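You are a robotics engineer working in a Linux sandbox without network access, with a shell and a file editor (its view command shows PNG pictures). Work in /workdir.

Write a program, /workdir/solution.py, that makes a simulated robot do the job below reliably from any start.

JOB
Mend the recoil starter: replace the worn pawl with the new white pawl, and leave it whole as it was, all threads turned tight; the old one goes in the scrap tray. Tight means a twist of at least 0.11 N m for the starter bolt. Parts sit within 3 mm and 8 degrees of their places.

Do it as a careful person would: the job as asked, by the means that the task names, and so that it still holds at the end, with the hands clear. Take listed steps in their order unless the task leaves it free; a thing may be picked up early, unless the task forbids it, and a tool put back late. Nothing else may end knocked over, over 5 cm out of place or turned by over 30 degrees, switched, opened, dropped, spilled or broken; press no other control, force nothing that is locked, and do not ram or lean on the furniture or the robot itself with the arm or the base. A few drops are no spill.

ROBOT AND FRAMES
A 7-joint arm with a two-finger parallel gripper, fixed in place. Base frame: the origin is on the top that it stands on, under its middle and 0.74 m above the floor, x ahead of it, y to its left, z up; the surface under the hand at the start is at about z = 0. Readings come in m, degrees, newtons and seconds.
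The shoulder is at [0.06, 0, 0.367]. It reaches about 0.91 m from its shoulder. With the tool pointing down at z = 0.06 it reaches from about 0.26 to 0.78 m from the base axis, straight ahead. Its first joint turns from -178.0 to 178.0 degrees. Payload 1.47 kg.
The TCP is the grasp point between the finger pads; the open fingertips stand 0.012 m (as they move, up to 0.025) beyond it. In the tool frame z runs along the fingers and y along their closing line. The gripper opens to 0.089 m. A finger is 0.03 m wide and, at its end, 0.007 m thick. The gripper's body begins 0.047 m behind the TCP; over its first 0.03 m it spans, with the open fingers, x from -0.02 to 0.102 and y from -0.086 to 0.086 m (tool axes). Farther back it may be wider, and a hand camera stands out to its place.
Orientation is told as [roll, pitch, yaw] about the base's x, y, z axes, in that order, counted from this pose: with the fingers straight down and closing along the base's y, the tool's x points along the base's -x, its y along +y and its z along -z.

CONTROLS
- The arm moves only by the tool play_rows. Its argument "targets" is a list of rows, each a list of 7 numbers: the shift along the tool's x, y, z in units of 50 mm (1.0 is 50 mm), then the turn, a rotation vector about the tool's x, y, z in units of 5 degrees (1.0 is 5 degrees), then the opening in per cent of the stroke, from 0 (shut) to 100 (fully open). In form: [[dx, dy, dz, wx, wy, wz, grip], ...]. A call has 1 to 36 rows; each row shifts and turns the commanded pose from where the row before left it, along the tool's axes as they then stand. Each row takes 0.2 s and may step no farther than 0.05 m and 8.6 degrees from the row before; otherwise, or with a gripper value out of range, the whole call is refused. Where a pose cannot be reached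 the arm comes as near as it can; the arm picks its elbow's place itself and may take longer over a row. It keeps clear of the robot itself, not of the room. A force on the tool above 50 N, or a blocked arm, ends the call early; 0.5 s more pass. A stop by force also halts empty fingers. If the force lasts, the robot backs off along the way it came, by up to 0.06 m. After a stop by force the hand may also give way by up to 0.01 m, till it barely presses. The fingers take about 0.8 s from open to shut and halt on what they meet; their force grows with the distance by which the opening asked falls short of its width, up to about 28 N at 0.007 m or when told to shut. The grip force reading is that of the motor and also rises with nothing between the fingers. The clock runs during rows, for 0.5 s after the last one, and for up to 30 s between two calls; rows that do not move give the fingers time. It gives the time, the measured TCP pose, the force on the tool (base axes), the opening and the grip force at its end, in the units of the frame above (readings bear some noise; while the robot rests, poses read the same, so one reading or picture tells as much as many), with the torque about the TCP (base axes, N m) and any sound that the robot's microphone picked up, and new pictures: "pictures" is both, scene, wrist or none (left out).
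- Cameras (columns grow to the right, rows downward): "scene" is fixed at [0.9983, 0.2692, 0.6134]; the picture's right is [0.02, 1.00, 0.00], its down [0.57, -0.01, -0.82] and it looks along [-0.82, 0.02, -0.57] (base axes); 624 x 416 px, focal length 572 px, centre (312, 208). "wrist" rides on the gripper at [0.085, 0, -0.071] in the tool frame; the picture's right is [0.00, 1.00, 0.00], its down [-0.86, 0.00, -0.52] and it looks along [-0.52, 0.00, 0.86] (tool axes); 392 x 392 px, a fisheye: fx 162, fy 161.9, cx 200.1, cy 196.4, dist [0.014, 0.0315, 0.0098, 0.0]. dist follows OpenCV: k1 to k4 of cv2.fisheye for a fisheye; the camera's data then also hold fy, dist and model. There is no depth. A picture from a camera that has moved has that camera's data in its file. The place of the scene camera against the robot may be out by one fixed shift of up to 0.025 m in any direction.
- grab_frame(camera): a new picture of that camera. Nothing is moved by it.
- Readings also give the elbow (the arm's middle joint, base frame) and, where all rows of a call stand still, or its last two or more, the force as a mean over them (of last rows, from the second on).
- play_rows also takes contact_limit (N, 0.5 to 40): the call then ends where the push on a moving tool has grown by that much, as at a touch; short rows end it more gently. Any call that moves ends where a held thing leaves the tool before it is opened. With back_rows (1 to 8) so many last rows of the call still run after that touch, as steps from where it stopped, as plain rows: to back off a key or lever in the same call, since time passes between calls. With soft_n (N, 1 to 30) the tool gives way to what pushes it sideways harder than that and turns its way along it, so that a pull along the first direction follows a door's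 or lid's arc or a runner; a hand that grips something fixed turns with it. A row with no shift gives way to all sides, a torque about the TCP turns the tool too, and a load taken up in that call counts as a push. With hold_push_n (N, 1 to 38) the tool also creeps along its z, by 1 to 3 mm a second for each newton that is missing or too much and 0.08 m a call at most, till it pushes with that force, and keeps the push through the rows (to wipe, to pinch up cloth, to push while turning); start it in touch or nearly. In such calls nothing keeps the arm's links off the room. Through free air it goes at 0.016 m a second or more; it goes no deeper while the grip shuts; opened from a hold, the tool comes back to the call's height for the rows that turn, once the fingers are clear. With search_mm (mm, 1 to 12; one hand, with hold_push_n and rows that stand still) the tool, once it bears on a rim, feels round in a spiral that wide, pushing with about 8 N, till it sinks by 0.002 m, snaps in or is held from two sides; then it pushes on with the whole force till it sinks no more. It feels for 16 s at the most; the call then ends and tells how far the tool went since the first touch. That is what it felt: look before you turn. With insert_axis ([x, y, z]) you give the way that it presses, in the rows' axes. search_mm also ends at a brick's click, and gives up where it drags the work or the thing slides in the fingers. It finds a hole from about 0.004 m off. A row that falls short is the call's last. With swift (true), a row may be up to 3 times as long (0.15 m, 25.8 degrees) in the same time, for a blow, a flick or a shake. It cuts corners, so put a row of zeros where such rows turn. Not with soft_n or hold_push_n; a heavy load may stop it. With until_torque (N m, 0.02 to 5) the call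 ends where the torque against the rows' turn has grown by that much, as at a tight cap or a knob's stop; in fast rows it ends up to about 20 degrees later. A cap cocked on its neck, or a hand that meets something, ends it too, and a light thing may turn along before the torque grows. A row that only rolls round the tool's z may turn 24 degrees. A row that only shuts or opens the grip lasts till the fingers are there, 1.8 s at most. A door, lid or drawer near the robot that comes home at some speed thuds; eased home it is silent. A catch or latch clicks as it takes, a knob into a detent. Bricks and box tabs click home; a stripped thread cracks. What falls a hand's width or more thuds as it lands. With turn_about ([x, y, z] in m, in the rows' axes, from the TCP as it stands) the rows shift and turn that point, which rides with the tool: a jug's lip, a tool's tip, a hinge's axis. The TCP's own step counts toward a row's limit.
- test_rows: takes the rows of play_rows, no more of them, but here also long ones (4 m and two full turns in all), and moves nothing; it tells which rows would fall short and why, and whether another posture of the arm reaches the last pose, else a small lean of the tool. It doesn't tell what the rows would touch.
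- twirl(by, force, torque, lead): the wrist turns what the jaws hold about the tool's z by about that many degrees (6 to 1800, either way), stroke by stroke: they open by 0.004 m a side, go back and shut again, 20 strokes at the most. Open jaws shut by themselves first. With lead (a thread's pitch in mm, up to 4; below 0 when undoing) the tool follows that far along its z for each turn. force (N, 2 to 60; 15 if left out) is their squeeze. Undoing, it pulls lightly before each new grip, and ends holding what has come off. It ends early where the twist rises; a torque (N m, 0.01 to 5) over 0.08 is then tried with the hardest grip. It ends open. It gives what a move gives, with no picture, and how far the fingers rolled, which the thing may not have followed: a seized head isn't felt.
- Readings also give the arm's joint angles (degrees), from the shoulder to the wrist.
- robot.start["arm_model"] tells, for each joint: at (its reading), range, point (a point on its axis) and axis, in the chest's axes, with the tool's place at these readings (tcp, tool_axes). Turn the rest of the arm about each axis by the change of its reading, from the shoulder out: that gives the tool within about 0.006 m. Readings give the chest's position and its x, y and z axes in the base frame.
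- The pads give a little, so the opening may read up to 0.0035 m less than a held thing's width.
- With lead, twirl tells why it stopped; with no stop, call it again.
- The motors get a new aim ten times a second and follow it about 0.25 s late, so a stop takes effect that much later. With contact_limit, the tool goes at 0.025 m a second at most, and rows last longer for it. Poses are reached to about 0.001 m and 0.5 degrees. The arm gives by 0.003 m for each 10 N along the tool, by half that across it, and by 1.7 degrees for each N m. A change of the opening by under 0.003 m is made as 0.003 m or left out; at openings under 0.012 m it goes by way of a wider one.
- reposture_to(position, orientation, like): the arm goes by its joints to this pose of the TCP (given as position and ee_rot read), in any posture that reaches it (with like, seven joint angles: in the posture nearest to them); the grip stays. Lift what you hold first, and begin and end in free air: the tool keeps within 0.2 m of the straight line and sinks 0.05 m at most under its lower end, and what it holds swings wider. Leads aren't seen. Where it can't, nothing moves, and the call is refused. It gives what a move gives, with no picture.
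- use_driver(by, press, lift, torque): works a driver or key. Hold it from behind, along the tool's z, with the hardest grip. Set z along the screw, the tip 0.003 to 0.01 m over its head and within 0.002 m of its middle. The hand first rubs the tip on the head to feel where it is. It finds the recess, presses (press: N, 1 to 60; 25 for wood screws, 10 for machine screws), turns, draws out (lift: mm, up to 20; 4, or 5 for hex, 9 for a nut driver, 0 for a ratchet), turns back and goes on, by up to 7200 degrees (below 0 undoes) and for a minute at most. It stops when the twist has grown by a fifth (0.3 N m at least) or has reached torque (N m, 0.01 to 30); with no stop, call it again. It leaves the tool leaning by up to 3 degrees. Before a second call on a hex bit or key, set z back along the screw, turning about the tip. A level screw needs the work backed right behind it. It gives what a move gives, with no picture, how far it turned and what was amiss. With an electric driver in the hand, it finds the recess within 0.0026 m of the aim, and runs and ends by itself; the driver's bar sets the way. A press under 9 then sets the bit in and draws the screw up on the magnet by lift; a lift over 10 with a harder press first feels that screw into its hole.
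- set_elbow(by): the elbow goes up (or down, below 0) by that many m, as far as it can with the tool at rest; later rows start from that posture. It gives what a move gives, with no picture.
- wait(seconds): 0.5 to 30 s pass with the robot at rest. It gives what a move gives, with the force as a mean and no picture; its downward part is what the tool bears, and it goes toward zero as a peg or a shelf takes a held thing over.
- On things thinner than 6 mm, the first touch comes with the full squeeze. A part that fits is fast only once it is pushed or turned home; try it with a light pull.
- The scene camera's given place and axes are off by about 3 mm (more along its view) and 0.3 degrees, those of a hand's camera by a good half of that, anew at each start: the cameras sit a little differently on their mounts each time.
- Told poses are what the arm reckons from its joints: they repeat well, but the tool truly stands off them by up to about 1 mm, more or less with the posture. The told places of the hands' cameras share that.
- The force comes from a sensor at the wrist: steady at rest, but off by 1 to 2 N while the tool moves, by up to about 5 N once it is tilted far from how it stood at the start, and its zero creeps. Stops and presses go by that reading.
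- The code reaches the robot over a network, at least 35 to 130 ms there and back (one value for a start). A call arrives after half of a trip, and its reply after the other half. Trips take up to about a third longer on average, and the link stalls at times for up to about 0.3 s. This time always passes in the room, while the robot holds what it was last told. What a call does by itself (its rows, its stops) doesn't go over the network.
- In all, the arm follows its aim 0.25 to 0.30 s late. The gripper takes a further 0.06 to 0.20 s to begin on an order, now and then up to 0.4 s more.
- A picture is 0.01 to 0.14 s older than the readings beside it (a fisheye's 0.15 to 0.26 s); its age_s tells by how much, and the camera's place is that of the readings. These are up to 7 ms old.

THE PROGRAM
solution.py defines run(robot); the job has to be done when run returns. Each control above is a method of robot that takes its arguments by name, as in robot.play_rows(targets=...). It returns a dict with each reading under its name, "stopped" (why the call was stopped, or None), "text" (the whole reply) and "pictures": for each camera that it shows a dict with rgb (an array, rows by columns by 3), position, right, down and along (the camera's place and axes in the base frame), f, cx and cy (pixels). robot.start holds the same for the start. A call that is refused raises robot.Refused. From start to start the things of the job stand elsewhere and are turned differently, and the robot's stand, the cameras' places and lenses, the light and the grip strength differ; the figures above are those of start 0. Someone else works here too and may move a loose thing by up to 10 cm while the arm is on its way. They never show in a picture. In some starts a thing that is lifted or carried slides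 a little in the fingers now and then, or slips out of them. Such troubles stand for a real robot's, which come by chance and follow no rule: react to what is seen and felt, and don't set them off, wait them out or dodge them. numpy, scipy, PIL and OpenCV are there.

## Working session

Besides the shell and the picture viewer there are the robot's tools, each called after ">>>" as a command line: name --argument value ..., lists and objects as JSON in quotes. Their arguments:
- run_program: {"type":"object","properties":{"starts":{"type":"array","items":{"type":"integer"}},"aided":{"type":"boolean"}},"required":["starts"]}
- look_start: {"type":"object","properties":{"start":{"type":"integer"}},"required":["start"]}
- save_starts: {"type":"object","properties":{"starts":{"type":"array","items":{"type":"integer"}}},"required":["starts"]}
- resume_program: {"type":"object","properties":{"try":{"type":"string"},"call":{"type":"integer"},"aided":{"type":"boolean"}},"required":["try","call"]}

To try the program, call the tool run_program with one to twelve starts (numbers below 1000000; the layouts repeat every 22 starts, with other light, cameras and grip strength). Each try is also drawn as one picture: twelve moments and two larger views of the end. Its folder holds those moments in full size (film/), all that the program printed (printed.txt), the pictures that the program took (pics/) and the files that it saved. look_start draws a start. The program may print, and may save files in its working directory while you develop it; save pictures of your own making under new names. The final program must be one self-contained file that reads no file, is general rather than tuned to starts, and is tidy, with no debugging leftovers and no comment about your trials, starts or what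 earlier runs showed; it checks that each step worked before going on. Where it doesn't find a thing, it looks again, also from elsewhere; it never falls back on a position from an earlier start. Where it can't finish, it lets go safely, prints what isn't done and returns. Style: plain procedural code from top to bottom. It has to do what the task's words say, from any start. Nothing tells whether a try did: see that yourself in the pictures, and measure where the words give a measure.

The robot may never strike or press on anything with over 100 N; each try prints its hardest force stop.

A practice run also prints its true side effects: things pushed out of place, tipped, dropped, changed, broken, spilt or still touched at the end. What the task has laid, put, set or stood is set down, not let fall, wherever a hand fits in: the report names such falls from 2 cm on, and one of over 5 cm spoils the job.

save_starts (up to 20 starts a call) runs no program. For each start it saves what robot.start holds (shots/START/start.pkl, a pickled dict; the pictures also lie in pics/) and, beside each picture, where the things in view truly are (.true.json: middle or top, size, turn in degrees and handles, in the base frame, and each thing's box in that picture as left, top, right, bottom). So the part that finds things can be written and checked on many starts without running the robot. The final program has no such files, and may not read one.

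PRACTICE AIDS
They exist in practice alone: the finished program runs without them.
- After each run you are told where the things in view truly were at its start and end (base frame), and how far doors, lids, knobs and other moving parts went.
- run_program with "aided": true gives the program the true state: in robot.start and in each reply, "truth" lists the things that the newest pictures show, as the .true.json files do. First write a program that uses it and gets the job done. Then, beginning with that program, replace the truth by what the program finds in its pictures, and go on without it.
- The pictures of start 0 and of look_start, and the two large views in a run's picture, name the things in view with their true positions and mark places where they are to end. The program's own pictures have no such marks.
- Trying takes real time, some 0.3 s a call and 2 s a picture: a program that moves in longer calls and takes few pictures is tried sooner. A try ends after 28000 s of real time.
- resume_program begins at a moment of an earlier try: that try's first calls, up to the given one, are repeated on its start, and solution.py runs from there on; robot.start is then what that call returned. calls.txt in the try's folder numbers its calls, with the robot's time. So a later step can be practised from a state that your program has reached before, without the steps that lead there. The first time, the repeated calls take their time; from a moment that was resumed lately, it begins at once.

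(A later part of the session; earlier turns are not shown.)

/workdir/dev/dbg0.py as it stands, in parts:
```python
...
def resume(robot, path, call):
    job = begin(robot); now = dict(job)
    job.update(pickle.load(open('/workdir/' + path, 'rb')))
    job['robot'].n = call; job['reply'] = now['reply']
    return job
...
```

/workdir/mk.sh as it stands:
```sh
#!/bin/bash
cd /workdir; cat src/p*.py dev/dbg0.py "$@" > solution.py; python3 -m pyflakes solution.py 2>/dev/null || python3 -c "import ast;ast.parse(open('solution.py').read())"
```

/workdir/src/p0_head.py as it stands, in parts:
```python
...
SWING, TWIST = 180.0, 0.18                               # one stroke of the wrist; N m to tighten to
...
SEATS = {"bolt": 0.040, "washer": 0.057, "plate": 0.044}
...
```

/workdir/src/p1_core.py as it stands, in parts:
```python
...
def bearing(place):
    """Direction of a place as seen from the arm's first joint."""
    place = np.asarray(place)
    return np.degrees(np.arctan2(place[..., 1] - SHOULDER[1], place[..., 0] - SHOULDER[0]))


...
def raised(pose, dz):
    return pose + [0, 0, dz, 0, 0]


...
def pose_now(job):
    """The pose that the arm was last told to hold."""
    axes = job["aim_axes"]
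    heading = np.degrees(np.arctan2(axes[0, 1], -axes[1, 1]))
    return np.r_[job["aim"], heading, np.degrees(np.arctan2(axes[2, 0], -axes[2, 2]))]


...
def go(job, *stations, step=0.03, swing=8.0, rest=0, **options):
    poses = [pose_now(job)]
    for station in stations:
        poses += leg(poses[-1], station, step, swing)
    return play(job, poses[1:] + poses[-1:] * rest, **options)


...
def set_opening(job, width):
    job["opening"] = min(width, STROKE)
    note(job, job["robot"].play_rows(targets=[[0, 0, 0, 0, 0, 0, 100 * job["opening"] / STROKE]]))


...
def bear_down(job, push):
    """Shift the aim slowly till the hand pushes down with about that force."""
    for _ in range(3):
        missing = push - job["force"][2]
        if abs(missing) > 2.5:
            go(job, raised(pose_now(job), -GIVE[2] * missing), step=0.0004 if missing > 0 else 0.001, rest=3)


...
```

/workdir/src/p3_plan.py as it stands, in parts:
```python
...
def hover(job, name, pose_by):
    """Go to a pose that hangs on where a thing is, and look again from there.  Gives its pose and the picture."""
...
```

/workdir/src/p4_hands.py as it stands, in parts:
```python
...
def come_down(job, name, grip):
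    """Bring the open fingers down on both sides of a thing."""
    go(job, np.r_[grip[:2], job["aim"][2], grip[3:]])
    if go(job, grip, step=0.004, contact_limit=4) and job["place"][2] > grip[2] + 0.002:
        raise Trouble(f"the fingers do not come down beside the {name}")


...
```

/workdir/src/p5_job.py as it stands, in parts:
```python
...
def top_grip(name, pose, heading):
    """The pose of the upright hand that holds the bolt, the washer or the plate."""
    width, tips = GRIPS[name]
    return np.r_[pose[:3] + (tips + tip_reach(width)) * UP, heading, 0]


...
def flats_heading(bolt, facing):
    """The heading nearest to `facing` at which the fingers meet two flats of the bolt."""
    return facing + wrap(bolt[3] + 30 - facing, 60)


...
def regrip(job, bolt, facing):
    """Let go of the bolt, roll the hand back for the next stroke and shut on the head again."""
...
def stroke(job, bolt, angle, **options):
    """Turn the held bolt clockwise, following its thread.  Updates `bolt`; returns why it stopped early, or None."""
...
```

>>> run_program --starts '[2,7,9,13,15,18,19,20,21,6,10,12]' --aided true

```text
start 2: the program ran to its end; ended at 737 s after 425 calls; force stops 0; side effects: none; picture: runs/022_start2/film.png
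truly, at the start (base frame, m): recoil starter middle [0.305, 0.154, 0.031], turned -7.0 degrees; white pawl middle [0.589, 0.101, 0.011], turned 150.0 degrees; guide plate middle [0.297, 0.156, 0.051], turned -7.0 degrees; brake washer middle [0.297, 0.156, 0.059], turned -7.0 degrees; starter bolt middle [0.297, 0.156, 0.057], turned -7.0 degrees; scrap top [0.598, 0.297, 0.004], turned 11.0 degrees; starter leaflet middle [0.281, 0.461, 0.133], turned 27.0 degrees; scrap tray middle [0.598, 0.297, 0.015], turned 11.0 degrees; pawl block middle [0.596, 0.154, 0.008], turned 11.0 degrees
truly, at the end (base frame, m): recoil starter middle [0.305, 0.153, 0.031], turned -15.0 degrees; white pawl middle [0.328, 0.159, 0.032], turned -15.0 degrees; guide plate middle [0.297, 0.155, 0.051], turned -25.0 degrees; brake washer middle [0.298, 0.155, 0.059], turned -13.0 degrees; starter bolt middle [0.297, 0.155, 0.057], turned 134.0 degrees; worn pawl middle [0.6, 0.298, 0.011], turned -60.0 degrees; scrap top [0.598, 0.297, 0.004], turned 11.0 degrees; starter leaflet middle [0.281, 0.461, 0.133], turned 27.0 degrees; pawl block middle [0.595, 0.154, 0.008], turned 10.0 degrees; scrap tray middle [0.598, 0.297, 0.015], turned 11.0 degrees
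ready_pawl the pawl is not in the fingers
DONE

start 7: the program ran to its end; ended at 622 s after 325 calls; force stops 0; side effects: none; picture: runs/022_start7/film.png
truly, at the start (base frame, m): recoil starter middle [0.377, 0.257, 0.031], turned 35.0 degrees; white pawl middle [0.576, 0.325, 0.011], turned 83.0 degrees; guide plate middle [0.371, 0.252, 0.051], turned 35.0 degrees; brake washer middle [0.371, 0.252, 0.059], turned 35.0 degrees; starter bolt middle [0.371, 0.252, 0.057], turned 35.0 degrees; worn pawl middle [0.387, 0.279, 0.032], turned 35.0 degrees; scrap top [0.497, 0.511, 0.004], turned 31.0 degrees; pawl block middle [0.542, 0.375, 0.008], turned 31.0 degrees; scrap tray middle [0.497, 0.511, 0.015], turned 31.0 degrees
truly, at the end (base frame, m): recoil starter middle [0.379, 0.257, 0.031], turned 29.0 degrees; white pawl middle [0.391, 0.278, 0.032], turned 29.0 degrees; guide plate middle [0.372, 0.254, 0.051], turned 26.0 degrees; brake washer middle [0.372, 0.254, 0.059], turned 26.0 degrees; starter bolt middle [0.371, 0.254, 0.057], turned -163.0 degrees; worn pawl middle [0.497, 0.509, 0.011], turned 142.0 degrees; scrap top [0.497, 0.511, 0.004], turned 31.0 degrees; pawl block middle [0.543, 0.375, 0.008], turned 31.0 degrees; scrap tray middle [0.497, 0.511, 0.015], turned 31.0 degrees; starter leaflet middle [0.038, 0.533, 0.133], turned 23.0 degrees
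DONE

start 9: the program ran to its end; ended at 306 s after 172 calls; force stops 0; side effects: none; picture: runs/022_start9/film.png
truly, at the start (base frame, m): recoil starter middle [0.028, -0.239, 0.031], turned -97.0 degrees; white pawl middle [0.099, -0.68, 0.011], turned 111.0 degrees; guide plate middle [0.029, -0.231, 0.051], turned -97.0 degrees; brake washer middle [0.029, -0.231, 0.059], turned -97.0 degrees; starter bolt middle [0.029, -0.231, 0.057], turned -97.0 degrees; worn pawl middle [0.037, -0.262, 0.032], turned -97.0 degrees; scrap top [0.1, -0.51, 0.004], turned 1.0 degrees; starter leaflet middle [0.333, -0.37, 0.133], turned -97.0 degrees; scrap tray middle [0.1, -0.51, 0.015], turned 1.0 degrees; pawl block middle [0.016, -0.615, 0.008], turned -91.0 degrees
truly, at the end (base frame, m): recoil starter middle [0.037, -0.228, 0.031], turned 32.0 degrees; white pawl middle [0.012, -0.258, 0.032], turned -147.0 degrees; white pawl middle [-0.007, -0.457, 0.006], turned 94.0 degrees; guide plate middle [0.145, -0.377, 0.007], turned 58.0 degrees; brake washer middle [0.05, -0.393, 0.003], turned 37.0 degrees; starter bolt middle [0.005, -0.616, 0.022], turned -5.0 degrees; worn pawl middle [0.048, -0.207, 0.032], turned 33.0 degrees; scrap top [0.1, -0.51, 0.004], turned 1.0 degrees; scrap tray middle [0.1, -0.51, 0.015], turned 1.0 degrees; pawl block middle [0.017, -0.615, 0.008], turned -91.0 degrees; starter leaflet middle [0.333, -0.37, 0.133], turned -97.0 degrees
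scrap_pawl the worn pawl cannot be told from the good one
scrap_pawl the worn pawl cannot be told from the good one
scrap_pawl the worn pawl cannot be told from the good one
Trouble('gave up')

start 13: the program ran to its end; ended at 343 s after 193 calls; force stops 0; side effects: st bolt is still touched; picture: runs/022_start13/film.png
truly, at the start (base frame, m): recoil starter middle [0.329, -0.409, 0.031], turned 43.0 degrees; white pawl middle [0.2, 0.092, 0.011], turned 18.0 degrees; guide plate middle [0.323, -0.414, 0.051], turned 43.0 degrees; brake washer middle [0.323, -0.414, 0.059], turned 43.0 degrees; starter bolt middle [0.323, -0.414, 0.057], turned 43.0 degrees; worn pawl middle [0.336, -0.386, 0.032], turned 43.0 degrees; scrap top [0.231, -0.138, 0.004], turned 163.0 degrees; starter leaflet middle [0.022, -0.407, 0.133], turned 92.0 degrees; scrap tray middle [0.231, -0.138, 0.015], turned 163.0 degrees; pawl block middle [0.256, 0.066, 0.008], turned 124.0 degrees
truly, at the end (base frame, m): recoil starter middle [0.327, -0.406, 0.031], turned 88.0 degrees; white pawl middle [0.344, -0.244, 0.006], turned -71.0 degrees; guide plate middle [0.326, -0.414, 0.051], turned 88.0 degrees; brake washer middle [0.326, -0.414, 0.06], turned 88.0 degrees; starter bolt middle [0.27, 0.068, 0.063], turned 170.0 degrees; scrap top [0.231, -0.138, 0.004], turned 163.0 degrees; pawl block middle [0.256, 0.067, 0.008], turned 124.0 degrees; scrap tray middle [0.231, -0.138, 0.015], turned 163.0 degrees; stabilizer bottle middle [0.166, 0.403, 0.04], turned 104.0 degrees; air filter box middle [0.24, 0.499, 0.016], turned 108.0 degrees
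bolt_out the bolt does not go into its place
Trouble('gave up')

start 15: the program ran to its end; ended at 692 s after 392 calls; force stops 0; side effects: none; picture: runs/022_start15/film.png
truly, at the start (base frame, m): recoil starter middle [0.334, 0.089, 0.031], turned 3.0 degrees; white pawl middle [0.498, -0.085, 0.006], turned 100.0 degrees; guide plate middle [0.326, 0.088, 0.051], turned 3.0 degrees; brake washer middle [0.326, 0.088, 0.059], turned 3.0 degrees; starter bolt middle [0.326, 0.088, 0.057], turned 3.0 degrees; worn pawl middle [0.355, 0.101, 0.032], turned 3.0 degrees; scrap top [0.665, 0.133, 0.004], turned -5.0 degrees; starter leaflet middle [0.314, 0.403, 0.133], turned 1.0 degrees; scrap tray middle [0.665, 0.133, 0.015], turned -5.0 degrees; pawl block middle [0.532, -0.056, 0.008], turned -13.0 degrees
truly, at the end (base frame, m): recoil starter middle [0.332, 0.08, 0.031], turned -43.0 degrees; white pawl middle [0.39, 0.089, 0.04], turned 63.0 degrees; guide plate middle [0.326, 0.085, 0.051], turned -33.0 degrees; brake washer middle [0.326, 0.085, 0.059], turned -45.0 degrees; starter bolt middle [0.326, 0.086, 0.057], turned 7.0 degrees; worn pawl middle [0.667, 0.133, 0.011], turned -77.0 degrees; scrap top [0.665, 0.133, 0.004], turned -5.0 degrees; pawl block middle [0.531, -0.057, 0.008], turned -14.0 degrees; starter leaflet middle [0.314, 0.403, 0.133], turned 1.0 degrees; scrap tray middle [0.665, 0.133, 0.015], turned -5.0 degrees
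DONE

start 18: the program ran to its end; ended at 619 s after 336 calls; force stops 0; side effects: none; picture: runs/022_start18/film.png
truly, at the start (base frame, m): recoil starter middle [0.371, 0.163, 0.031], turned 80.0 degrees; white pawl middle [0.572, 0.278, 0.011], turned 111.0 degrees; guide plate middle [0.369, 0.155, 0.051], turned 80.0 degrees; brake washer middle [0.369, 0.155, 0.059], turned 80.0 degrees; starter bolt middle [0.369, 0.155, 0.057], turned 80.0 degrees; scrap top [0.586, 0.341, 0.004], turned 14.0 degrees; starter leaflet middle [0.24, 0.505, 0.133], turned 19.0 degrees; scrap tray middle [0.586, 0.341, 0.015], turned 14.0 degrees; pawl block middle [0.592, 0.198, 0.008], turned 14.0 degrees
truly, at the end (base frame, m): recoil starter middle [0.368, 0.161, 0.031], turned 99.0 degrees; white pawl middle [0.353, 0.181, 0.032], turned 97.0 degrees; guide plate middle [0.37, 0.153, 0.051], turned 110.0 degrees; brake washer middle [0.369, 0.153, 0.059], turned 99.0 degrees; starter bolt middle [0.37, 0.153, 0.057], turned -109.0 degrees; worn pawl middle [0.589, 0.336, 0.01], turned -159.0 degrees; scrap top [0.586, 0.341, 0.004], turned 14.0 degrees; pawl block middle [0.591, 0.197, 0.008], turned 14.0 degrees; scrap tray middle [0.586, 0.341, 0.015], turned 14.0 degrees; starter leaflet middle [0.24, 0.505, 0.133], turned 19.0 degrees
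DONE

start 19: the program ran to its end; ended at 714 s after 396 calls; force stops 0; side effects: none; picture: runs/022_start19/film.png
truly, at the start (base frame, m): recoil starter middle [0.251, -0.116, 0.031], turned -51.0 degrees; white pawl middle [0.218, -0.094, 0.032], turned 129.0 degrees; white pawl middle [0.106, -0.294, 0.011], turned -124.0 degrees; guide plate middle [0.246, -0.109, 0.051], turned -51.0 degrees; brake washer middle [0.246, -0.109, 0.059], turned -51.0 degrees; starter bolt middle [0.246, -0.109, 0.057], turned -51.0 degrees; scrap top [0.419, -0.28, 0.004], turned -56.0 degrees; pawl block middle [0.286, -0.333, 0.008], turned -56.0 degrees; scrap tray middle [0.419, -0.28, 0.015], turned -56.0 degrees
truly, at the end (base frame, m): recoil starter middle [0.243, -0.114, 0.031], turned -120.0 degrees; white pawl middle [0.252, -0.076, 0.032], turned 61.0 degrees; guide plate middle [0.248, -0.107, 0.051], turned -123.0 degrees; brake washer middle [0.247, -0.107, 0.059], turned -123.0 degrees; starter bolt middle [0.247, -0.107, 0.057], turned 43.0 degrees; worn pawl middle [0.418, -0.279, 0.011], turned 53.0 degrees; scrap top [0.419, -0.28, 0.004], turned -56.0 degrees; starter leaflet middle [0.421, 0.041, 0.133], turned -56.0 degrees; pawl block middle [0.287, -0.334, 0.008], turned -55.0 degrees; scrap tray middle [0.419, -0.28, 0.015], turned -56.0 degrees
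DONE

start 20: the program ran to its end; ended at 610 s after 322 calls; force stops 0; side effects: none; picture: runs/022_start20/film.png
truly, at the start (base frame, m): recoil starter middle [0.283, 0.202, 0.031], turned -34.0 degrees; white pawl middle [0.667, 0.177, 0.011], turned -110.0 degrees; guide plate middle [0.276, 0.207, 0.051], turned -34.0 degrees; brake washer middle [0.276, 0.207, 0.059], turned -34.0 degrees; starter bolt middle [0.276, 0.207, 0.057], turned -34.0 degrees; scrap top [0.627, 0.297, 0.004], turned 8.0 degrees; starter leaflet middle [0.186, 0.461, 0.133], turned 12.0 degrees; length of timber middle [-0.119, 0.35, 0.019], turned 95.0 degrees
truly, at the end (base frame, m): recoil starter middle [0.281, 0.201, 0.031], turned -50.0 degrees; white pawl middle [0.249, 0.221, 0.032], turned 130.0 degrees; guide plate middle [0.276, 0.208, 0.051], turned -50.0 degrees; brake washer middle [0.276, 0.207, 0.059], turned -50.0 degrees; starter bolt middle [0.276, 0.207, 0.057], turned 134.0 degrees; worn pawl middle [0.627, 0.297, 0.011], turned -60.0 degrees; scrap top [0.627, 0.297, 0.004], turned 8.0 degrees; starter leaflet middle [0.186, 0.461, 0.133], turned 12.0 degrees; pawl block middle [0.617, 0.154, 0.008], turned 8.0 degrees; scrap tray middle [0.627, 0.297, 0.015], turned 8.0 degrees; length of timber middle [-0.119, 0.35, 0.019], turned 95.0 degrees
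DONE

start 21: the program ran to its end; ended at 616 s after 333 calls; force stops 0; side effects: none; picture: runs/022_start21/film.png
truly, at the start (base frame, m): recoil starter middle [0.228, -0.152, 0.031], turned -48.0 degrees; white pawl middle [0.259, -0.308, 0.011], turned 146.0 degrees; guide plate middle [0.223, -0.146, 0.051], turned -48.0 degrees; brake washer middle [0.223, -0.146, 0.059], turned -48.0 degrees; starter bolt middle [0.223, -0.146, 0.057], turned -48.0 degrees; worn pawl middle [0.251, -0.159, 0.032], turned -48.0 degrees; scrap top [0.456, -0.31, 0.004], turned -48.0 degrees; scrap tray middle [0.456, -0.31, 0.015], turned -48.0 degrees; pawl block middle [0.332, -0.382, 0.008], turned -48.0 degrees; starter leaflet middle [0.424, 0.034, 0.133], turned -60.0 degrees
truly, at the end (base frame, m): recoil starter middle [0.223, -0.154, 0.031], turned -89.0 degrees; white pawl middle [0.235, -0.174, 0.032], turned -90.0 degrees; guide plate middle [0.223, -0.146, 0.051], turned -91.0 degrees; brake washer middle [0.223, -0.145, 0.059], turned -91.0 degrees; starter bolt middle [0.223, -0.145, 0.057], turned 81.0 degrees; worn pawl middle [0.454, -0.31, 0.011], turned 53.0 degrees; scrap top [0.456, -0.31, 0.004], turned -48.0 degrees; starter leaflet middle [0.424, 0.034, 0.133], turned -60.0 degrees; pawl block middle [0.332, -0.381, 0.008], turned -48.0 degrees; scrap tray middle [0.456, -0.31, 0.015], turned -48.0 degrees
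DONE

start 6: the program ran to its end; ended at 624 s after 331 calls; force stops 0; side effects: none; picture: runs/022_start6/film.png
truly, at the start (base frame, m): recoil starter middle [0.295, 0.364, 0.031], turned -8.0 degrees; white pawl middle [0.602, 0.495, 0.011], turned 87.0 degrees; guide plate middle [0.287, 0.365, 0.051], turned -8.0 degrees; brake washer middle [0.287, 0.365, 0.059], turned -8.0 degrees; starter bolt middle [0.287, 0.365, 0.057], turned -8.0 degrees; scrap top [0.445, 0.586, 0.004], turned 37.0 degrees; starter leaflet middle [0.007, 0.49, 0.133], turned 32.0 degrees
truly, at the end (base frame, m): recoil starter middle [0.294, 0.364, 0.031], turned -12.0 degrees; white pawl middle [0.255, 0.36, 0.032], turned 168.0 degrees; guide plate middle [0.286, 0.367, 0.051], turned -12.0 degrees; brake washer middle [0.286, 0.367, 0.059], turned -7.0 degrees; starter bolt middle [0.286, 0.366, 0.057], turned 168.0 degrees; worn pawl middle [0.447, 0.585, 0.011], turned -122.0 degrees; scrap top [0.445, 0.586, 0.004], turned 37.0 degrees; pawl block middle [0.504, 0.456, 0.008], turned 36.0 degrees; scrap tray middle [0.445, 0.586, 0.015], turned 37.0 degrees; starter leaflet middle [0.007, 0.49, 0.133], turned 32.0 degrees
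DONE

start 10: the program ran to its end; ended at 325 s after 175 calls; force stops 0; side effects: none; picture: runs/022_start10/film.png
truly, at the start (base frame, m): recoil starter middle [0.13, -0.223, 0.031], turned -48.0 degrees; white pawl middle [0.514, -0.603, 0.011], turned 73.0 degrees; guide plate middle [0.125, -0.217, 0.051], turned -48.0 degrees; brake washer middle [0.125, -0.217, 0.059], turned -48.0 degrees; starter bolt middle [0.125, -0.217, 0.057], turned -48.0 degrees; worn pawl middle [0.153, -0.23, 0.032], turned -48.0 degrees; scrap top [0.372, -0.277, 0.004], turned 115.0 degrees; starter leaflet middle [0.591, -0.084, 0.133], turned -60.0 degrees; scrap tray middle [0.372, -0.277, 0.015], turned 115.0 degrees
truly, at the end (base frame, m): recoil starter middle [0.129, -0.21, 0.031], turned 62.0 degrees; white pawl middle [0.122, -0.248, 0.032], turned -117.0 degrees; white pawl middle [0.299, -0.422, 0.006], turned 133.0 degrees; guide plate middle [0.414, -0.426, 0.007], turned 84.0 degrees; brake washer middle [0.238, -0.347, 0.003], turned 72.0 degrees; starter bolt middle [0.356, -0.525, 0.022], turned 29.0 degrees; worn pawl middle [0.128, -0.186, 0.032], turned 62.0 degrees; scrap top [0.372, -0.277, 0.004], turned 115.0 degrees; scrap tray middle [0.372, -0.277, 0.015], turned 115.0 degrees; pawl block middle [0.366, -0.519, 0.008], turned -59.0 degrees; starter leaflet middle [0.591, -0.084, 0.133], turned -60.0 degrees
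scrap_pawl the worn pawl cannot be told from the good one
scrap_pawl the worn pawl cannot be told from the good one
scrap_pawl the worn pawl cannot be told from the good one
Trouble('gave up')

start 12: the program ran to its end; ended at 323 s after 191 calls; force stops 0; side effects: st housing is still touched; picture: runs/022_start12/film.png
truly, at the start (base frame, m): recoil starter middle [0.383, 0.119, 0.031], turned -14.0 degrees; white pawl middle [0.525, 0.012, 0.011], turned -130.0 degrees; guide plate middle [0.375, 0.121, 0.051], turned -14.0 degrees; brake washer middle [0.375, 0.121, 0.059], turned -14.0 degrees; starter bolt middle [0.375, 0.121, 0.057], turned -14.0 degrees; scrap top [0.671, 0.172, 0.004], turned -2.0 degrees; starter leaflet middle [0.334, 0.363, 0.133], turned -4.0 degrees; scrap tray middle [0.671, 0.172, 0.015], turned -2.0 degrees
truly, at the end (base frame, m): recoil starter middle [0.381, 0.119, 0.059], turned -12.0 degrees; white pawl middle [0.343, 0.115, 0.065], turned 168.0 degrees; white pawl middle [0.463, 0.008, 0.006], turned -166.0 degrees; guide plate middle [0.632, 0.296, 0.007], turned -11.0 degrees; brake washer middle [0.52, 0.184, 0.003], turned -9.0 degrees; starter bolt middle [0.636, 0.021, 0.022], turned 32.0 degrees; worn pawl middle [0.404, 0.126, 0.059], turned -12.0 degrees; scrap top [0.671, 0.172, 0.004], turned -2.0 degrees; starter leaflet middle [0.334, 0.363, 0.133], turned -4.0 degrees; pawl block middle [0.636, 0.033, 0.008], turned -2.0 degrees; scrap tray middle [0.671, 0.172, 0.015], turned -2.0 degrees
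take_off the arm was stopped on its way: stopped in row 4: the held t
SLIP plate [0.397  0.1334 0.1474] [([0.374, 0.122, 0.062], 19)]
take_off the arm was stopped on its way: stopped in row 11: the held 
SLIP plate [0.6329 0.296  0.0529] [([0.632, 0.296, 0.007], 0)]
take_off the plate is not in the fingers
Trouble('gave up')
```

```bash
cd /workdir && for s in 2 7 9 13 15 18 19 20 21 6 10 12; do echo -n "$s: "; grep "T recoil" runs/022_start$s/log.txt | awk '{printf "%s ", $7}'; echo " strokes" $(sed -n '/SAVED ready/,/hover block/p' runs/022_start$s/log.txt | grep -c "spin\[24") $(sed -n '/SAVED inserted/,$p' runs/022_start$s/log.txt | grep -c "spin\[24"); done; ./lg 022_start10 "come_down bolt" "hover block" 150 | head -50
```

```text
2: -7.0 -2.0 -2.0 -15.0  strokes 12 14
7: 42.0 42.0 29.0  strokes 12 12
9: 32.0 32.0 32.0 32.0 32.0  strokes 12 0
13: 88.0 88.0 88.0  strokes 12 0
15: -37.0 -37.0 -43.0  strokes 13 14
18: 107.0 107.0 99.0  strokes 12 12
19: -20.0 -20.0 -120.0  strokes 12 15
20: -26.0 -26.0 -50.0  strokes 12 12
21: -40.0 -40.0 -89.0  strokes 12 12
6: -7.0 -7.0 -12.0  strokes 12 12
10: 61.0 62.0 62.0 62.0 62.0  strokes 12 0
12: -9.0 -9.0 -9.0 -9.0 -12.0  strokes 12 0
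#64 come_down bolt [ 0.1247 -0.2166 0.0923 -137.9162 0. ]
 #65 play 132.9 [0.1247, -0.2165, 0.1221] [-137.9 0. ] err [ 0. 0.1 -0.1] F [0.2, -0.1, 0.0] M 0.0 w 0.0294 
 #66 play[4] 135.1 [0.1244, -0.2168, 0.0927] [-137.9 0. ] err [-0.2 -0.2 0.3] F [0.1, 0.0, 0.1] M 0.01 w 0.0294 
 #67 set_opening 136.0 [0.1243, -0.2165, 0.0926] [-137.9 0. ] err [-0.3 0.1 0.2] F [0.1, 0.1, 0.1] M 0.0 w 0.0294 
 #68 set_opening 137.2 [0.1244, -0.2166, 0.0926] [-137.9 0. ] err [-0.2 0. 0.2] F [0.6, -0.5, 0.0] M -0.01 w 0.0141 
#68 bear_down 15.0000
 #69 play 140.9 [0.1244, -0.217, 0.0912] [-137.9 0. ] err [-0.2 -0.2 3.5] F [-2.0, 4.0, 13.3] M 0.0 w 0.0141 
 #70 spin[6] 143.6 [0.1249, -0.2171, 0.0906] [-77.9 -0. ] err [ 0.3 -0.3 2.6] F [0.3, 3.4, 12.6] M -0.02 w 0.0141 
#70 bear_down 0
 #71 play 146.4 [0.1247, -0.2162, 0.091] [-77.9 -0. ] err [ 0. 0.5 -0.6] F [-0.1, 0.1, -0.2] M 0.0 w 0.0141 
 #72 spin 148.3 [0.1245, -0.2163, 0.0918] [42.1 -0. ] err [-0.2 0.4 -0.2] F [0.0, 0.0, 0.0] M 0.0 w 0.0141 
 #73 set_opening 150.3 [0.1244, -0.2172, 0.0923] [42.1 -0. ] err [-0.3 -0.5 0.3] F [0.2, 0.0, 0.0] M 0.0 w 0.0282 
 #74 spin[24] 152.6 [0.124, -0.2163, 0.0923] [-137.9 0. ] err [-0.7 0.4 0.3] F [-0.1, 0.6, 0.4] M 0.0 w 0.0282 
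 #75 play[4] 153.5 [0.1243, -0.2166, 0.0924] [-137.9 0. ] err [-0.4 -0. -0.5] F [-0.1, 0.2, 0.0] M 0.0 w 0.0282 
 #76 set_opening 154.7 [0.1243, -0.2171, 0.0934] [-137.9 0. ] err [-0.4 -0.5 0.5] F [-0.3, 0.1, 1.8] M 0.01 w 0.0141 
 #77 spin 157.2 [0.1244, -0.2168, 0.094] [42.1 -0. ] err [-0.3 -0.2 0.4] F [-1.7, -1.6, 0.0] M 0.01 w 0.0141 
 #78 set_opening 158.5 [0.1244, -0.2167, 0.0939] [42.1 -0. ] err [-0.3 -0.1 0.3] F [-0.2, 0.4, 0.1] M 0.0 w 0.0282 
 #79 spin[24] 160.7 [0.124, -0.2167, 0.0939] [-137.9 -0. ] err [-0.7 -0.1 0.3] F [0.0, 0.1, -0.1] M 0.01 w 0.0282 
 #80 set_opening 162.0 [0.1241, -0.2166, 0.0936] [-137.9 -0. ] err [-0.6 -0. 0. ] F [0.5, 0.0, 0.3] M -0.01 w 0.0141 
 #81 spin 164.6 [0.1242, -0.2159, 0.0944] [42.1 -0. ] err [-0.5 0.7 0.2] F [1.2, 0.1, -0.1] M 0.02 w 0.0141 
 #82 set_opening 165.9 [0.1239, -0.2162, 0.0944] [42.1 -0. ] err [-0.8 0.4 0.2] F [0.0, 0.1, -0.2] M 0.0 w 0.0282 
 #83 spin[24] 168.2 [0.1242, -0.2164, 0.0949] [-137.9 -0. ] err [-0.5 0.2 0.7] F [0.1, 0.1, -0.1] M 0.01 w 0.0282 
 #84 set_opening 169.4 [0.1242, -0.2164, 0.0949] [-137.9 -0. ] err [-0.5 0.2 0.7] F [-0.5, 0.0, 0.1] M 0.02 w 0.0141 
 #85 spin 171.9 [0.1241, -0.2167, 0.0954] [42.1 -0. ] err [-0.6 -0.1 0.6] F [1.4, -0.9, 0.0] M 0.01 w 0.0141 
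 #86 set_opening 173.2 [0.124, -0.2165, 0.0954] [42.1 -0. ] err [-0.7 0.1 0.6] F [-0.1, 0.0, 0.0] M 0.0 w 0.0282 
 #87 spin[24] 175.4 [0.1242, -0.216, 0.0953] [-137.9 -0. ] err [-0.5 0.6 0.5] F [0.0, 0.2, 0.3] M 0.01 w 0.0282 
 #88 set_opening 176.7 [0.1242, -0.216, 0.0952] [-137.9 -0. ] err [-0.5 0.6 0.4] F [-1.0, 0.1, 0.8] M 0.02 w 0.0141 
 #89 spin 179.9 [0.1249, -0.2161, 0.0963] [42.1 -0. ] err [0.2 0.5 0.9] F [-0.4, 1.3, 0.5] M 0.01 w 0.0141 
 #90 set_opening 181.8 [0.1243, -0.2161, 0.0963] [42.1 -0. ] err [-0.4 0.5 0.9] F [0.0, 0.0, -0.1] M 0.0 w 0.0282 
 #91 spin[24] 184.0 [0.1242, -0.2162, 0.0963] [-137.9 -0. ] err [-0.5 0.4 0.9] F [-0.1, 0.1, 0.2] M 0.0 w 0.0282 
 #92 set_opening 185.3 [0.1243, -0.2164, 0.0964] [-137.9 -0. ] err [-0.4 0.2 1. ] F [-0.3, 0.6, 2.1] M 0.0 w 0.0141 
 #93 spin 187.8 [0.1244, -0.2165, 0.0971] [42.1 -0. ] err [-0.3 0.1 1. ] F [-0.3, 0.0, 0.0] M 0.02 w 0.0141 
 #94 set_opening 188.8 [0.1245, -0.2166, 0.0971] [42.1 -0. ] err [-0.2 -0. 1. ] F [-0.2, 0.1, -0.1] M 0.0 w 0.0282 
 #95 spin[24] 191.1 [0.1242, -0.216, 0.0975] [-137.9 -0. ] err [-0.5 0.6 1.4] F [-0.3, 0.1, -0.3] M 0.01 w 0.0282 
 #96 play[4] 192.2 [0.1243, -0.2162, 0.0966] [-137.9 0. ] err [-0.3 0.3 0.5] F [0.0, 0.0, 0.0] M 0.0 w 0.0282 
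 #97 set_opening 193.4 [0.1243, -0.2164, 0.0962] [-137.9 0. ] err [-0.3 0.1 0.1] F [-0.8, 0.6, 1.7] M 0.0 w 0.0141 
 #98 spin 195.9 [0.1244, -0.2163, 0.0968] [42.1 -0. ] err [-0.2 0.2 0. ] F [-0.1, -0.3, 0.2] M -0.01 w 0.0141 
 #99 set_opening 197.2 [0.1244, -0.2163, 0.0967] [42.1 -0. ] err [-0.2 0.2 -0.1] F [-0.2, 0.2, 0.1] M 0.0 w 0.0282 
 #100 spin[24] 199.5 [0.1241, -0.2154, 0.0969] [-137.9 -0. ] err [-0.5 1.1 0.1] F [-0.2, 0.0, 0.1] M 0.0 w 0.0282 
 #101 set_opening 200.8 [0.1244, -0.2161, 0.0971] [-137.9 -0. ] err [-0.2 0.4 0.3] F [-0.9, 0.8, 1.9] M -0.01 w 0.0141 
 #102 spin 203.4 [0.1243, -0.216, 0.0977] [42.1 -0. ] err [-0.3 0.5 0.3] F [0.1, 0.5, 0.2] M -0.01 w 0.0141 
 #103 set_opening 204.7 [0.1243, -0.216, 0.0977] [42.1 -0. ] err [-0.3 0.5 0.3] F [-0.1, 0.2, 0.1] M 0.0 w 0.0282 
 #104 spin[24] 206.9 [0.1241, -0.2162, 0.0979] [-137.9 -0. ] err [-0.5 0.3 0.5] F [-0.1, 0.0, 0.2] M 0.0 w 0.0282 
 #105 set_opening 208.2 [0.1241, -0.2161, 0.0978] [-137.9 -0. ] err [-0.5 0.4 0.4] F [-0.9, 0.8, 0.6] M -0.01 w 0.0141 
 #106 spin 210.7 [0.1245, -0.2159, 0.0986] [42.1 -0. ] err [-0.1 0.6 0.6] F [1.5, 2.0, 0.1] M -0.01 w 0.0141 
 #107 set_opening 211.9 [0.1244, -0.216, 0.0985] [42.1 -0. ] err [-0.2 0.5 0.5] F [0.1, 0.3, -0.2] M -0.01 w 0.0282 
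 #108 spin[24] 214.2 [0.124, -0.2161, 0.0987] [-137.9 -0. ] err [-0.6 0.4 0.7] F [0.0, 0.2, -0.1] M 0.0 w 0.0282 
 #109 set_opening 215.5 [0.1246, -0.2162, 0.0984] [-137.9 -0. ] err [-0. 0.3 0.4] F [-1.1, 1.7, 1.8] M -0.01 w 0.0141 
 #110 spin 218.7 [0.1245, -0.2163, 0.0996] [42.1 -0. ] err [-0.1 0.2 1. ] F [0.3, 0.1, -0.3] M 0.0 w 0.0141 
 #111 set_opening 220.8 [0.1244, -0.2169, 0.0996] [42.1 -0. ] err [-0.2 -0.4 1. ] F [0.0, 0.1, -0.1] M 0.01 w 0.0282 
```

```bash
cd /workdir && for s in 1 2 3 5 6 9 10 15 19; do echo -n "$s: "; grep -m1 "^{'starter" runs/021_start$s/log.txt | awk '{printf "%s %s| ", $7,$8}'; grep "T recoil" runs/021_start$s/log.txt | awk '{printf "%s ", $7}'; echo; done; grep SAVED runs/022_start10/log.txt runs/022_start19/log.txt; cp runs/022_start10/job_ready.pkl keep/j/022_10_ready.pkl; mkdir -p keep/slip; for f in runs/022_start12/slip_*; do cp $f keep/slip/12_$(basename $f); done
cat > dev/e15.py <<'E'
def yaw(job, tag):
    job['robot'].grab_frame(camera='wrist'); r = job['reply']
    t = {x['name']: x for x in TRUTH}
    print(tag, t['recoil starter']['yaw'], t['starter bolt']['yaw'], t['starter bolt']['centre'], r['position'][2], r['contact_force'], r['moment'], r['ee_rot'][:2])
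def run(robot):
    job = resume(robot, 'keep/j/022_10_ready.pkl', CALL)
    def grip_by(starter):
        bolt = raised(starter, SEATS["bolt"])
        return top_grip("bolt", bolt, flats_heading(bolt, bearing(bolt[:3]) - SWING / 2))
    set_opening(job, 0.03)
    starter, _ = hover(job, "starter", lambda starter: raised(grip_by(starter), 0.03))
    come_down(job, "bolt", grip_by(starter))
    bolt = raised(starter, SEATS["bolt"])
    for push, pace in ((15, 6), (0, 20), (0, 20), (0, 8), (0, 8), (6, 20), (6, 20), (12, 20), (12, 20), (6, 8)):
        regrip(job, bolt, -SWING / 2); yaw(job, 'shut')
        bear_down(job, push); stroke(job, bolt, -SWING, pace=pace); yaw(job, 'S %d %d' % (push, pace)); bear_down(job, 0)
    set_opening(job, .03); go(job, raised(pose_now(job), .05))
E
```

```text
1: 112.0695, 0.| 113.0 113.0 109.0 
2: 352.7246, 0.| -3.0 
3: 163.6447, 0.| 163.0 163.0 163.0 
5: 361.2909, 0.| 5.0 5.0 5.0 5.0 5.0 
6: 352.0048, 0.| -7.0 -7.0 -8.0 
9: , 263.4248,| -94.0 -94.0 -95.0 
10: 312.0456, 0.| -43.0 -43.0 -48.0 
15: , 362.8085,| 3.0 3.0 4.0 
19: , 309.047| -50.0 
runs/022_start10/log.txt:SAVED survey call 26
runs/022_start10/log.txt:SAVED ready call 61
runs/022_start10/log.txt:SAVED bolt call 135
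runs/022_start10/log.txt:SAVED open call 161
runs/022_start19/log.txt:SAVED survey call 25
runs/022_start19/log.txt:SAVED ready call 59
runs/022_start19/log.txt:SAVED bolt call 132
runs/022_start19/log.txt:SAVED open call 159
runs/022_start19/log.txt:SAVED scrap call 177
runs/022_start19/log.txt:SAVED fit call 194
runs/022_start19/log.txt:SAVED closed call 232
runs/022_start19/log.txt:SAVED inserted call 245
```

```bash
cd /workdir && sed -i 's/CALL/61/' dev/e15.py && ./mk.sh dev/e15.py
```

```text
(no output)
```

>>> resume_program --try "022_start10" --call 61 --aided true

```text
start 10: the program ran to its end; ended at 269 s after 87 calls; force stops 0; side effects: none; picture: runs/023_start10/film.png
truly, at the start (base frame, m): recoil starter middle [0.13, -0.223, 0.031], turned -48.0 degrees; white pawl middle [0.514, -0.603, 0.011], turned 73.0 degrees; guide plate middle [0.125, -0.217, 0.051], turned -48.0 degrees; brake washer middle [0.125, -0.217, 0.059], turned -48.0 degrees; starter bolt middle [0.125, -0.217, 0.057], turned -48.0 degrees; worn pawl middle [0.153, -0.23, 0.032], turned -48.0 degrees; scrap top [0.372, -0.277, 0.004], turned 115.0 degrees; starter leaflet middle [0.591, -0.084, 0.133], turned -60.0 degrees; scrap tray middle [0.372, -0.277, 0.015], turned 115.0 degrees
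truly, at the end (base frame, m): recoil starter middle [0.13, -0.222, 0.031], turned -47.0 degrees; white pawl middle [0.299, -0.422, 0.006], turned 133.0 degrees; guide plate middle [0.125, -0.216, 0.051], turned -47.0 degrees; brake washer middle [0.125, -0.216, 0.06], turned -47.0 degrees; starter bolt middle [0.125, -0.216, 0.063], turned -48.0 degrees; worn pawl middle [0.154, -0.229, 0.032], turned -47.0 degrees; scrap top [0.372, -0.277, 0.004], turned 115.0 degrees; scrap tray middle [0.372, -0.277, 0.015], turned 115.0 degrees; pawl block middle [0.365, -0.521, 0.008], turned -59.0 degrees
shut -48.0 -48.0 [0.125, -0.217, 0.057] 0.0927 [0.5, -0.3, 0.9] [0.03, -0.07, -0.03] [-0.2, 0.1]
S 15 6 -48.0 132.0 [0.125, -0.217, 0.058] 0.0905 [-1.6, 4.0, 11.3] [0.06, 0.04, -0.02] [-0.3, -0.2]
shut -48.0 132.0 [0.124, -0.217, 0.058] 0.0927 [-0.9, 0.0, 0.4] [-0.02, 0.02, 0.02] [0.1, 0.0]
S 0 20 -48.0 -48.0 [0.126, -0.217, 0.058] 0.0931 [-0.4, -0.4, 0.5] [-0.06, -0.03, 0.02] [-0.1, -0.3]
shut -48.0 -48.0 [0.125, -0.216, 0.058] 0.0934 [0.3, -0.1, -0.1] [-0.04, -0.05, -0.01] [0.1, 0.0]
S 0 20 -47.0 132.0 [0.124, -0.216, 0.059] 0.0939 [0.9, 1.9, 1.6] [0.0, -0.07, 0.02] [-0.1, 0.2]
shut -47.0 132.0 [0.124, -0.217, 0.059] 0.0941 [0.0, 0.4, -0.1] [0.03, -0.03, -0.02] [-0.1, 0.0]
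S 0 8 -47.0 -48.0 [0.124, -0.217, 0.059] 0.0948 [-1.1, -1.5, -0.2] [0.0, 0.0, -0.01] [-0.1, 0.0]
shut -47.0 -48.0 [0.125, -0.217, 0.059] 0.0947 [0.4, -0.7, 0.1] [-0.04, 0.0, -0.01] [-0.1, -0.1]
S 0 8 -47.0 132.0 [0.125, -0.217, 0.06] 0.0951 [-0.6, 2.3, 5.5] [-0.02, -0.02, -0.03] [-0.2, -0.2]
shut -47.0 132.0 [0.125, -0.216, 0.06] 0.095 [0.7, -0.9, 0.0] [-0.06, -0.03, 0.01] [0.1, -0.2]
S 6 20 -47.0 -48.0 [0.125, -0.216, 0.061] 0.0954 [0.0, 5.1, 11.6] [0.08, 0.05, -0.01] [0.0, 0.2]
shut -47.0 -48.0 [0.124, -0.217, 0.061] 0.0957 [0.3, -0.8, 0.0] [-0.03, -0.04, 0.0] [0.2, 0.0]
S 6 20 -47.0 132.0 [0.124, -0.217, 0.061] 0.0963 [-1.5, 1.6, 6.0] [-0.02, 0.03, -0.02] [0.1, 0.0]
shut -47.0 132.0 [0.125, -0.216, 0.061] 0.0969 [-0.4, 1.0, 1.6] [0.0, 0.03, 0.0] [0.1, -0.2]
S 12 20 -47.0 -48.0 [0.125, -0.216, 0.062] 0.0971 [-1.7, 3.5, 9.7] [0.02, 0.03, -0.02] [-0.1, -0.1]
shut -47.0 -48.0 [0.125, -0.216, 0.062] 0.0979 [0.0, 0.7, 1.7] [-0.02, 0.0, 0.01] [-0.1, -0.2]
S 12 20 -47.0 132.0 [0.125, -0.216, 0.063] 0.0978 [-0.9, 3.8, 9.7] [-0.01, 0.05, -0.02] [-0.2, -0.1]
shut -47.0 132.0 [0.124, -0.217, 0.063] 0.0973 [0.5, 0.0, 0.0] [-0.07, 0.0, 0.0] [0.1, 0.3]
S 6 8 -47.0 -48.0 [0.124, -0.217, 0.063] 0.0974 [-3.2, 1.8, 8.2] [0.02, 0.03, -0.01] [0.0, -0.3]
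```

```bash
cd /workdir && ./lg 022_start15 "SAVED scrap" "SAVED fit" 150 | tail -32; ./lg 022_start13 "hover block" "TROUBLE" 150 | head -14; for s in 2 7 15 18 19 20 21 6; do echo -n "$s: "; awk '/fit_in/{if(n)printf "%d ",c; n=1;c=0;on=1} on&&/play\[3.0\]/{c++} /let_go|SAVED/{on=0} END{print c}' runs/022_start$s/log.txt; done
```

```text
 #178 play 324.1 [0.6643, 0.0058, 0.0238] [92.2 65. ] err [-0.3 0.1 -0.5] F [-1.1, 0.8, 0.8] M -0.16 w 0.0484 
#178 shut_on pawl [ 0.6639 0.0239 0.0056 92.2045 90. ] 0.0360
 #179 set_opening 325.3 [0.6644, 0.0057, 0.024] [92.2 65. ] err [-0.2 0. -0.3] F [-1.1, 0.8, 1.0] M -0.15 w 0.0359 
 #180 play 326.5 [0.6644, 0.0057, 0.0394] [92.2 65. ] err [-0.2 0. 0.1] F [-1.1, 0.6, 0.8] M -0.15 w 0.0359 
#180 hover starter .
 #182 play 335.9 [0.3713, 0.0679, 0.1058] [-36.2 -25. ] err [-0. 0.3 0.7] F [-1.0, 0.5, 0.6] M -0.01 w 0.0359 
 #183 play[8] 336.9 [0.3713, 0.0677, 0.1004] [-36.2 -25. ] err [-0. 0.1 0.3] F [-1.0, 0.5, 0.7] M -0.01 w 0.0359 
 = hover ([ 0.3258 0.0855 -0.0007 323.8116 0. ], .)
#184 fit_in [ 0.3712 0.0671 0.0644 323.8116 -25. ] 0.0070
 #185 play 338.6 [0.3714, 0.0679, 0.0796] [-36.2 -25. ] err [ 0.1 0.5 -0.1] F [-1.2, 0.7, 0.6] M 0.0 w 0.0 stopped in row 6: the held thing left the t
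 #186 play[3.0] 341.2 [0.3711, 0.0684, 0.0654] [-36.2 -25. ] err [-0.2 0.9 -0.2] F [-0.9, 0.6, 0.6] M 0.0 w 0.0 
 #187 play 342.4 [0.3721, 0.0672, 0.0686] [-36.2 -25. ] err [-0. 0. 0.1] F [-1.0, 0.5, 0.6] M 0.0 w 0.0 
 #188 play[3.0] 344.4 [0.3726, 0.0676, 0.0605] [-36.2 -25. ] err [0.4 0.4 0.1] F [-0.8, 0.2, 1.0] M -0.01 w 0.0 stopped in row 7
 #189 play 345.9 [0.3717, 0.068, 0.0683] [-36.2 -25. ] err [ 0. 0.1 -0.1] F [-0.9, 0.6, 0.8] M 0.0 w 0.0 
 #190 play[3.0] 348.0 [0.3726, 0.0681, 0.0605] [-36.2 -25. ] err [0.8 0.1 0.3] F [-0.7, 0.4, 1.6] M -0.01 w 0.0 stopped in row 8
 #191 play 349.4 [0.3715, 0.0678, 0.0691] [-36.2 -25. ] err [ 0.6 -0.1 0.6] F [-1.0, 0.4, 0.5] M -0.02 w 0.0 
 #192 play[3.0] 351.4 [0.3714, 0.0686, 0.0614] [-36.2 -25. ] err [0.4 0.6 0.1] F [-0.7, 0.2, 1.1] M -0.02 w 0.0 stopped in row 7
 #193 play 352.9 [0.3703, 0.0673, 0.0686] [-36.2 -25. ] err [-0. 0.1 0.1] F [-1.1, 0.6, 0.7] M 0.0 w 0.0 
 #194 play[3.0] 354.9 [0.3704, 0.0668, 0.0613] [-36.2 -25. ] err [ 0.1 -0.3 0.2] F [-0.7, 0.3, 1.4] M 0.0 w 0.0 stopped in row 7
 #195 play 356.3 [0.3701, 0.0668, 0.0692] [-36.2 -25. ] err [-0.6 0.4 0.6] F [-1.0, 0.6, 0.7] M -0.02 w 0.0 
 #196 play[3.0] 358.5 [0.3712, 0.0667, 0.0608] [-36.2 -25. ] err [0.5 0.2 0.2] F [-0.7, 0.5, 1.3] M -0.01 w 0.0 stopped in row 8
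 #197 play 359.9 [0.3708, 0.0664, 0.0688] [-36.2 -25. ] err [-0.8 0. 0.3] F [-1.3, 0.4, 0.7] M -0.03 w 0.0 
 #198 play[3.0] 362.1 [0.3722, 0.0665, 0.0604] [-36.2 -25. ] err [0.6 0.1 0.2] F [-0.3, 0.7, 1.4] M 0.01 w 0.0 stopped in row 8
 #199 play 363.6 [0.3711, 0.0675, 0.0687] [-36.2 -25. ] err [-0.1 0.3 0.2] F [-1.2, 0.5, 0.7] M -0.02 w 0.0 
 #200 play[3.0] 365.8 [0.3716, 0.0673, 0.0608] [-36.2 -25. ] err [0.3 0.1 0.3] F [-0.5, 0.3, 1.6] M -0.01 w 0.0 stopped in row 8
 #201 play 367.2 [0.3726, 0.0675, 0.0687] [-36.2 -25. ] err [-0.4 0.3 0.2] F [-1.2, 0.6, 0.6] M -0.02 w 0.0 
 #202 play[3.0] 369.5 [0.3732, 0.0674, 0.0602] [-36.2 -25. ] err [0.2 0.2 0.1] F [-0.9, 0.4, 1.1] M -0.02 w 0.0 stopped in row 8
#202 let_go 0.0400 0.0080
 #203 set_opening 370.5 [0.3733, 0.0674, 0.0611] [-36.2 -25. ] err [0.3 0.2 1. ] F [0.2, 0.5, 3.1] M -0.02 w 0.0074 
 #204 play 372.1 [0.3725, 0.0673, 0.101] [-36.2 -25. ] err [-0.4 0.1 0.8] F [-0.9, 0.5, 0.6] M 0.0 w 0.0082 
 = let_go [ 0.3583 0.0783 0.042 -36.311 -0.2008]
SAVED fit call 204
#127 hover block .
 #128 play 246.2 [0.2656, 0.0735, 0.104] [-40.3 -0. ] err [-0.3 0.1 -0.9] F [0.4, -0.2, -0.3] M 0.0 w 0.0141 
 #129 play[8] 247.3 [0.2657, 0.0732, 0.0982] [-40.3 0. ] err [-0.3 -0.1 -0.1] F [0.1, -0.3, 0.1] M 0.02 w 0.0141 
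 = hover ([ 0.2553 0.066 0. 124.1813 0. ], .)
#130 fit_in [ 0.2655 0.0725 0.0684 -40.337 0. ] 0.0110
 #131 play 250.1 [0.2654, 0.0731, 0.0721] [-40.3 0. ] err [-0.1 0.5 -0.2] F [0.4, 0.2, -0.2] M 0.01 w 0.0141 
 #132 play[3.0] 251.5 [0.2652, 0.073, 0.0685] [-40.3 0. ] err [-0.2 0.3 -0.1] F [0.5, -0.2, -0.1] M 0.03 w 0.0141 stopped in row 4
 #133 play 252.7 [0.2661, 0.0729, 0.0723] [-40.3 0. ] err [-0.2 0.3 -0.1] F [0.1, 0.0, -0.1] M 0.01 w 0.0141 
 #134 play[3.0] 254.3 [0.2659, 0.0729, 0.0686] [-40.3 0. ] err [-0.4 0.3 0. ] F [0.5, -0.1, 0.2] M 0.01 w 0.0141 stopped in row 5
 #135 play 255.5 [0.2658, 0.0739, 0.0722] [-40.3 0. ] err [-0.1 0.5 -0.2] F [-0.1, -0.4, -0.2] M 0.02 w 0.0141 
 #136 play[3.0] 257.2 [0.2655, 0.0738, 0.0684] [-40.3 0. ] err [-0.4 0.3 0.3] F [0.6, -0.4, 1.0] M 0.01 w 0.0141 stopped in row 5
 #137 play 258.4 [0.2648, 0.0731, 0.0724] [-40.3 0. ] err [-0.2 -0.2 0. ] F [0.5, -0.1, 0.1] M 0.01 w 0.0141 
 #138 play[3.0] 259.9 [0.2651, 0.0734, 0.0682] [-40.3 0. ] err [ 0.1 0.1 -0.1] F [0.3, -0.2, -0.1] M 0.02 w 0.0141 stopped in row 5
 #139 play 261.1 [0.2644, 0.0728, 0.0724] [-40.3 0. ] err [-0.2 0.2 0. ] F [0.5, -0.4, -0.3] M 0.01 w 0.0141 
2: 1 2 5 1 1
7: 1 1 1 6 1
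15: 1 9 1 1 1
18: 9 1 1 5 1
19: 1 1 1 4 1
20: 1 1 4 6 1
21: 1 13 1 1 1
6: 1 6 1 7 1
```

```bash
cd /workdir && cat > dev/pecks.py <<'E'
import re,sys,glob,numpy as np
out={}
for f in sorted(sum([glob.glob('/workdir/runs/%s_start*/log.txt'%r) for r in sys.argv[1:]],[])):
    L=open(f).read().split('\n'); name=None
    for i,l in enumerate(L):
        m=re.match(r'#\d+ shut_on ([a-z ]+) ',l)
        if m: name=m.group(1).strip()
        m=re.match(r'#\d+ fit_in \[(.*?)\] ([\d.]+)',l)
        if m:
            mouth=np.array(m.group(1).split(),float); P=[]
            for k in L[i+1:]:
                if not k.startswith('    #') or 'set_opening' in k: break
                if 'play[3.0]' in k: P.append(np.array(re.search(r'\] [\d.]+ \[(.*?)\]',k).group(1).split(','),float))
            if not P: continue
            h=np.radians(mouth[3]); R=np.array([[np.cos(h),np.sin(h),0],[-np.sin(h),np.cos(h),0],[0,0,1]])
            d=[(R@(p-mouth[:3])*1000) for p in P]
            out.setdefault(name+m.group(2),[]).append('%s:%d(%.1f %.1f %.1f)'%(f.split('start')[1].split('/')[0],len(P),*d[-1])+('[%.1f %.1f %.1f]'%tuple(d[0]) if len(P)>1 else ''))
for k,v in out.items(): print(k,' '.join(v))
E
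python3 dev/pecks.py 021 022
```

```text
bolt0.0110 1:1(0.8 0.2 -11.7) 10:1(0.4 -0.2 -12.4) 3:1(-0.5 0.5 -12.8) 5:1(0.9 -0.5 -12.5) 6:1(0.1 -0.1 -11.9) 9:1(0.5 -0.1 -11.2) 10:1(-0.5 0.7 -11.0) 12:1(0.7 0.4 -10.2) 13:30(3.1 -0.1 -2.9)[-0.6 0.2 0.1] 15:1(0.7 -0.6 -10.3) 18:9(1.6 -0.9 -10.5)[-0.5 -0.5 0.6] 19:1(-0.1 -0.0 -11.2) 2:1(0.1 0.2 -10.3) 20:1(0.1 -0.4 -11.4) 21:1(0.2 -0.5 -10.6) 6:1(0.5 -0.1 -11.5) 7:1(-0.1 -0.5 -9.8) 9:1(0.3 0.0 -10.3)
pawl0.0070 1:6(-1.0 0.7 -4.5)[0.8 -0.9 -0.3] 10:1(-0.4 0.2 -5.0) 3:1(-0.1 -0.3 -4.6) 6:1(-0.2 -0.4 -4.3) 9:1(-0.1 0.2 -4.5) 15:9(1.4 1.4 -4.2)[-0.8 1.0 1.0] 18:1(-0.1 -0.2 -4.4) 19:1(0.4 -0.0 -4.6) 2:2(0.4 0.1 -4.2)[0.3 0.2 -4.0] 20:1(0.2 -0.1 -4.2) 21:13(-1.2 -0.3 -4.9)[0.8 -0.0 -0.5] 6:6(-0.4 -0.3 -4.2)[-0.3 0.2 -4.0] 7:1(0.2 -0.1 -4.2)
plate0.0170 1:1(0.4 0.3 -17.0) 10:1(0.2 0.0 -17.2) 3:1(0.5 0.2 -16.9) 6:1(0.5 -0.3 -17.0) 9:4(-0.7 -0.4 -17.2)[0.7 -0.3 -0.3] 15:1(0.3 0.1 -17.2) 18:1(0.4 0.0 -16.7) 19:1(0.1 -0.0 -17.1) 2:5(-0.4 0.4 -17.5)[-0.3 0.2 -0.7] 20:4(0.2 0.6 -17.4)[0.5 -0.3 -1.1] 21:1(0.1 -0.0 -17.4) 6:1(0.5 0.1 -16.8) 7:1(0.5 -0.0 -17.0)
washer0.0040 1:1(0.1 -0.2 -4.3) 10:11(-1.3 1.0 -4.2)[-0.1 0.1 -1.0] 3:1(0.7 -0.5 -3.4) 6:6(-0.6 0.1 -3.3)[0.3 0.3 -0.8] 9:3(-0.3 0.3 -4.1)[-0.1 -0.4 -0.6] 15:1(0.1 0.3 -3.5) 18:5(-0.5 0.4 -3.7)[0.2 -0.2 -1.4] 19:4(-0.4 0.6 -2.5)[0.8 0.5 0.3] 2:1(0.1 -0.3 -2.5) 20:6(-0.7 -0.0 -3.5)[0.6 0.0 -0.7] 21:1(-0.2 -0.2 -3.7) 6:7(-0.1 -0.9 -2.5)[-0.1 -0.3 -1.0] 7:6(-0.0 -0.4 -4.1)[0.1 0.0 -1.0]
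bolt0.0130 1:1(-0.7 0.3 -13.5) 10:1(-0.2 1.1 -13.7) 6:1(-0.1 0.9 -13.4) 9:1(0.2 0.0 -13.6) 15:1(0.2 0.3 -13.6) 18:1(-0.1 0.0 -13.1) 19:1(-0.0 0.2 -13.6) 2:1(-0.2 -0.1 -13.6) 20:1(0.5 0.8 -13.4) 21:1(0.1 0.6 -14.4) 6:1(0.6 0.2 -13.5) 7:1(-0.2 0.3 -14.0)
```

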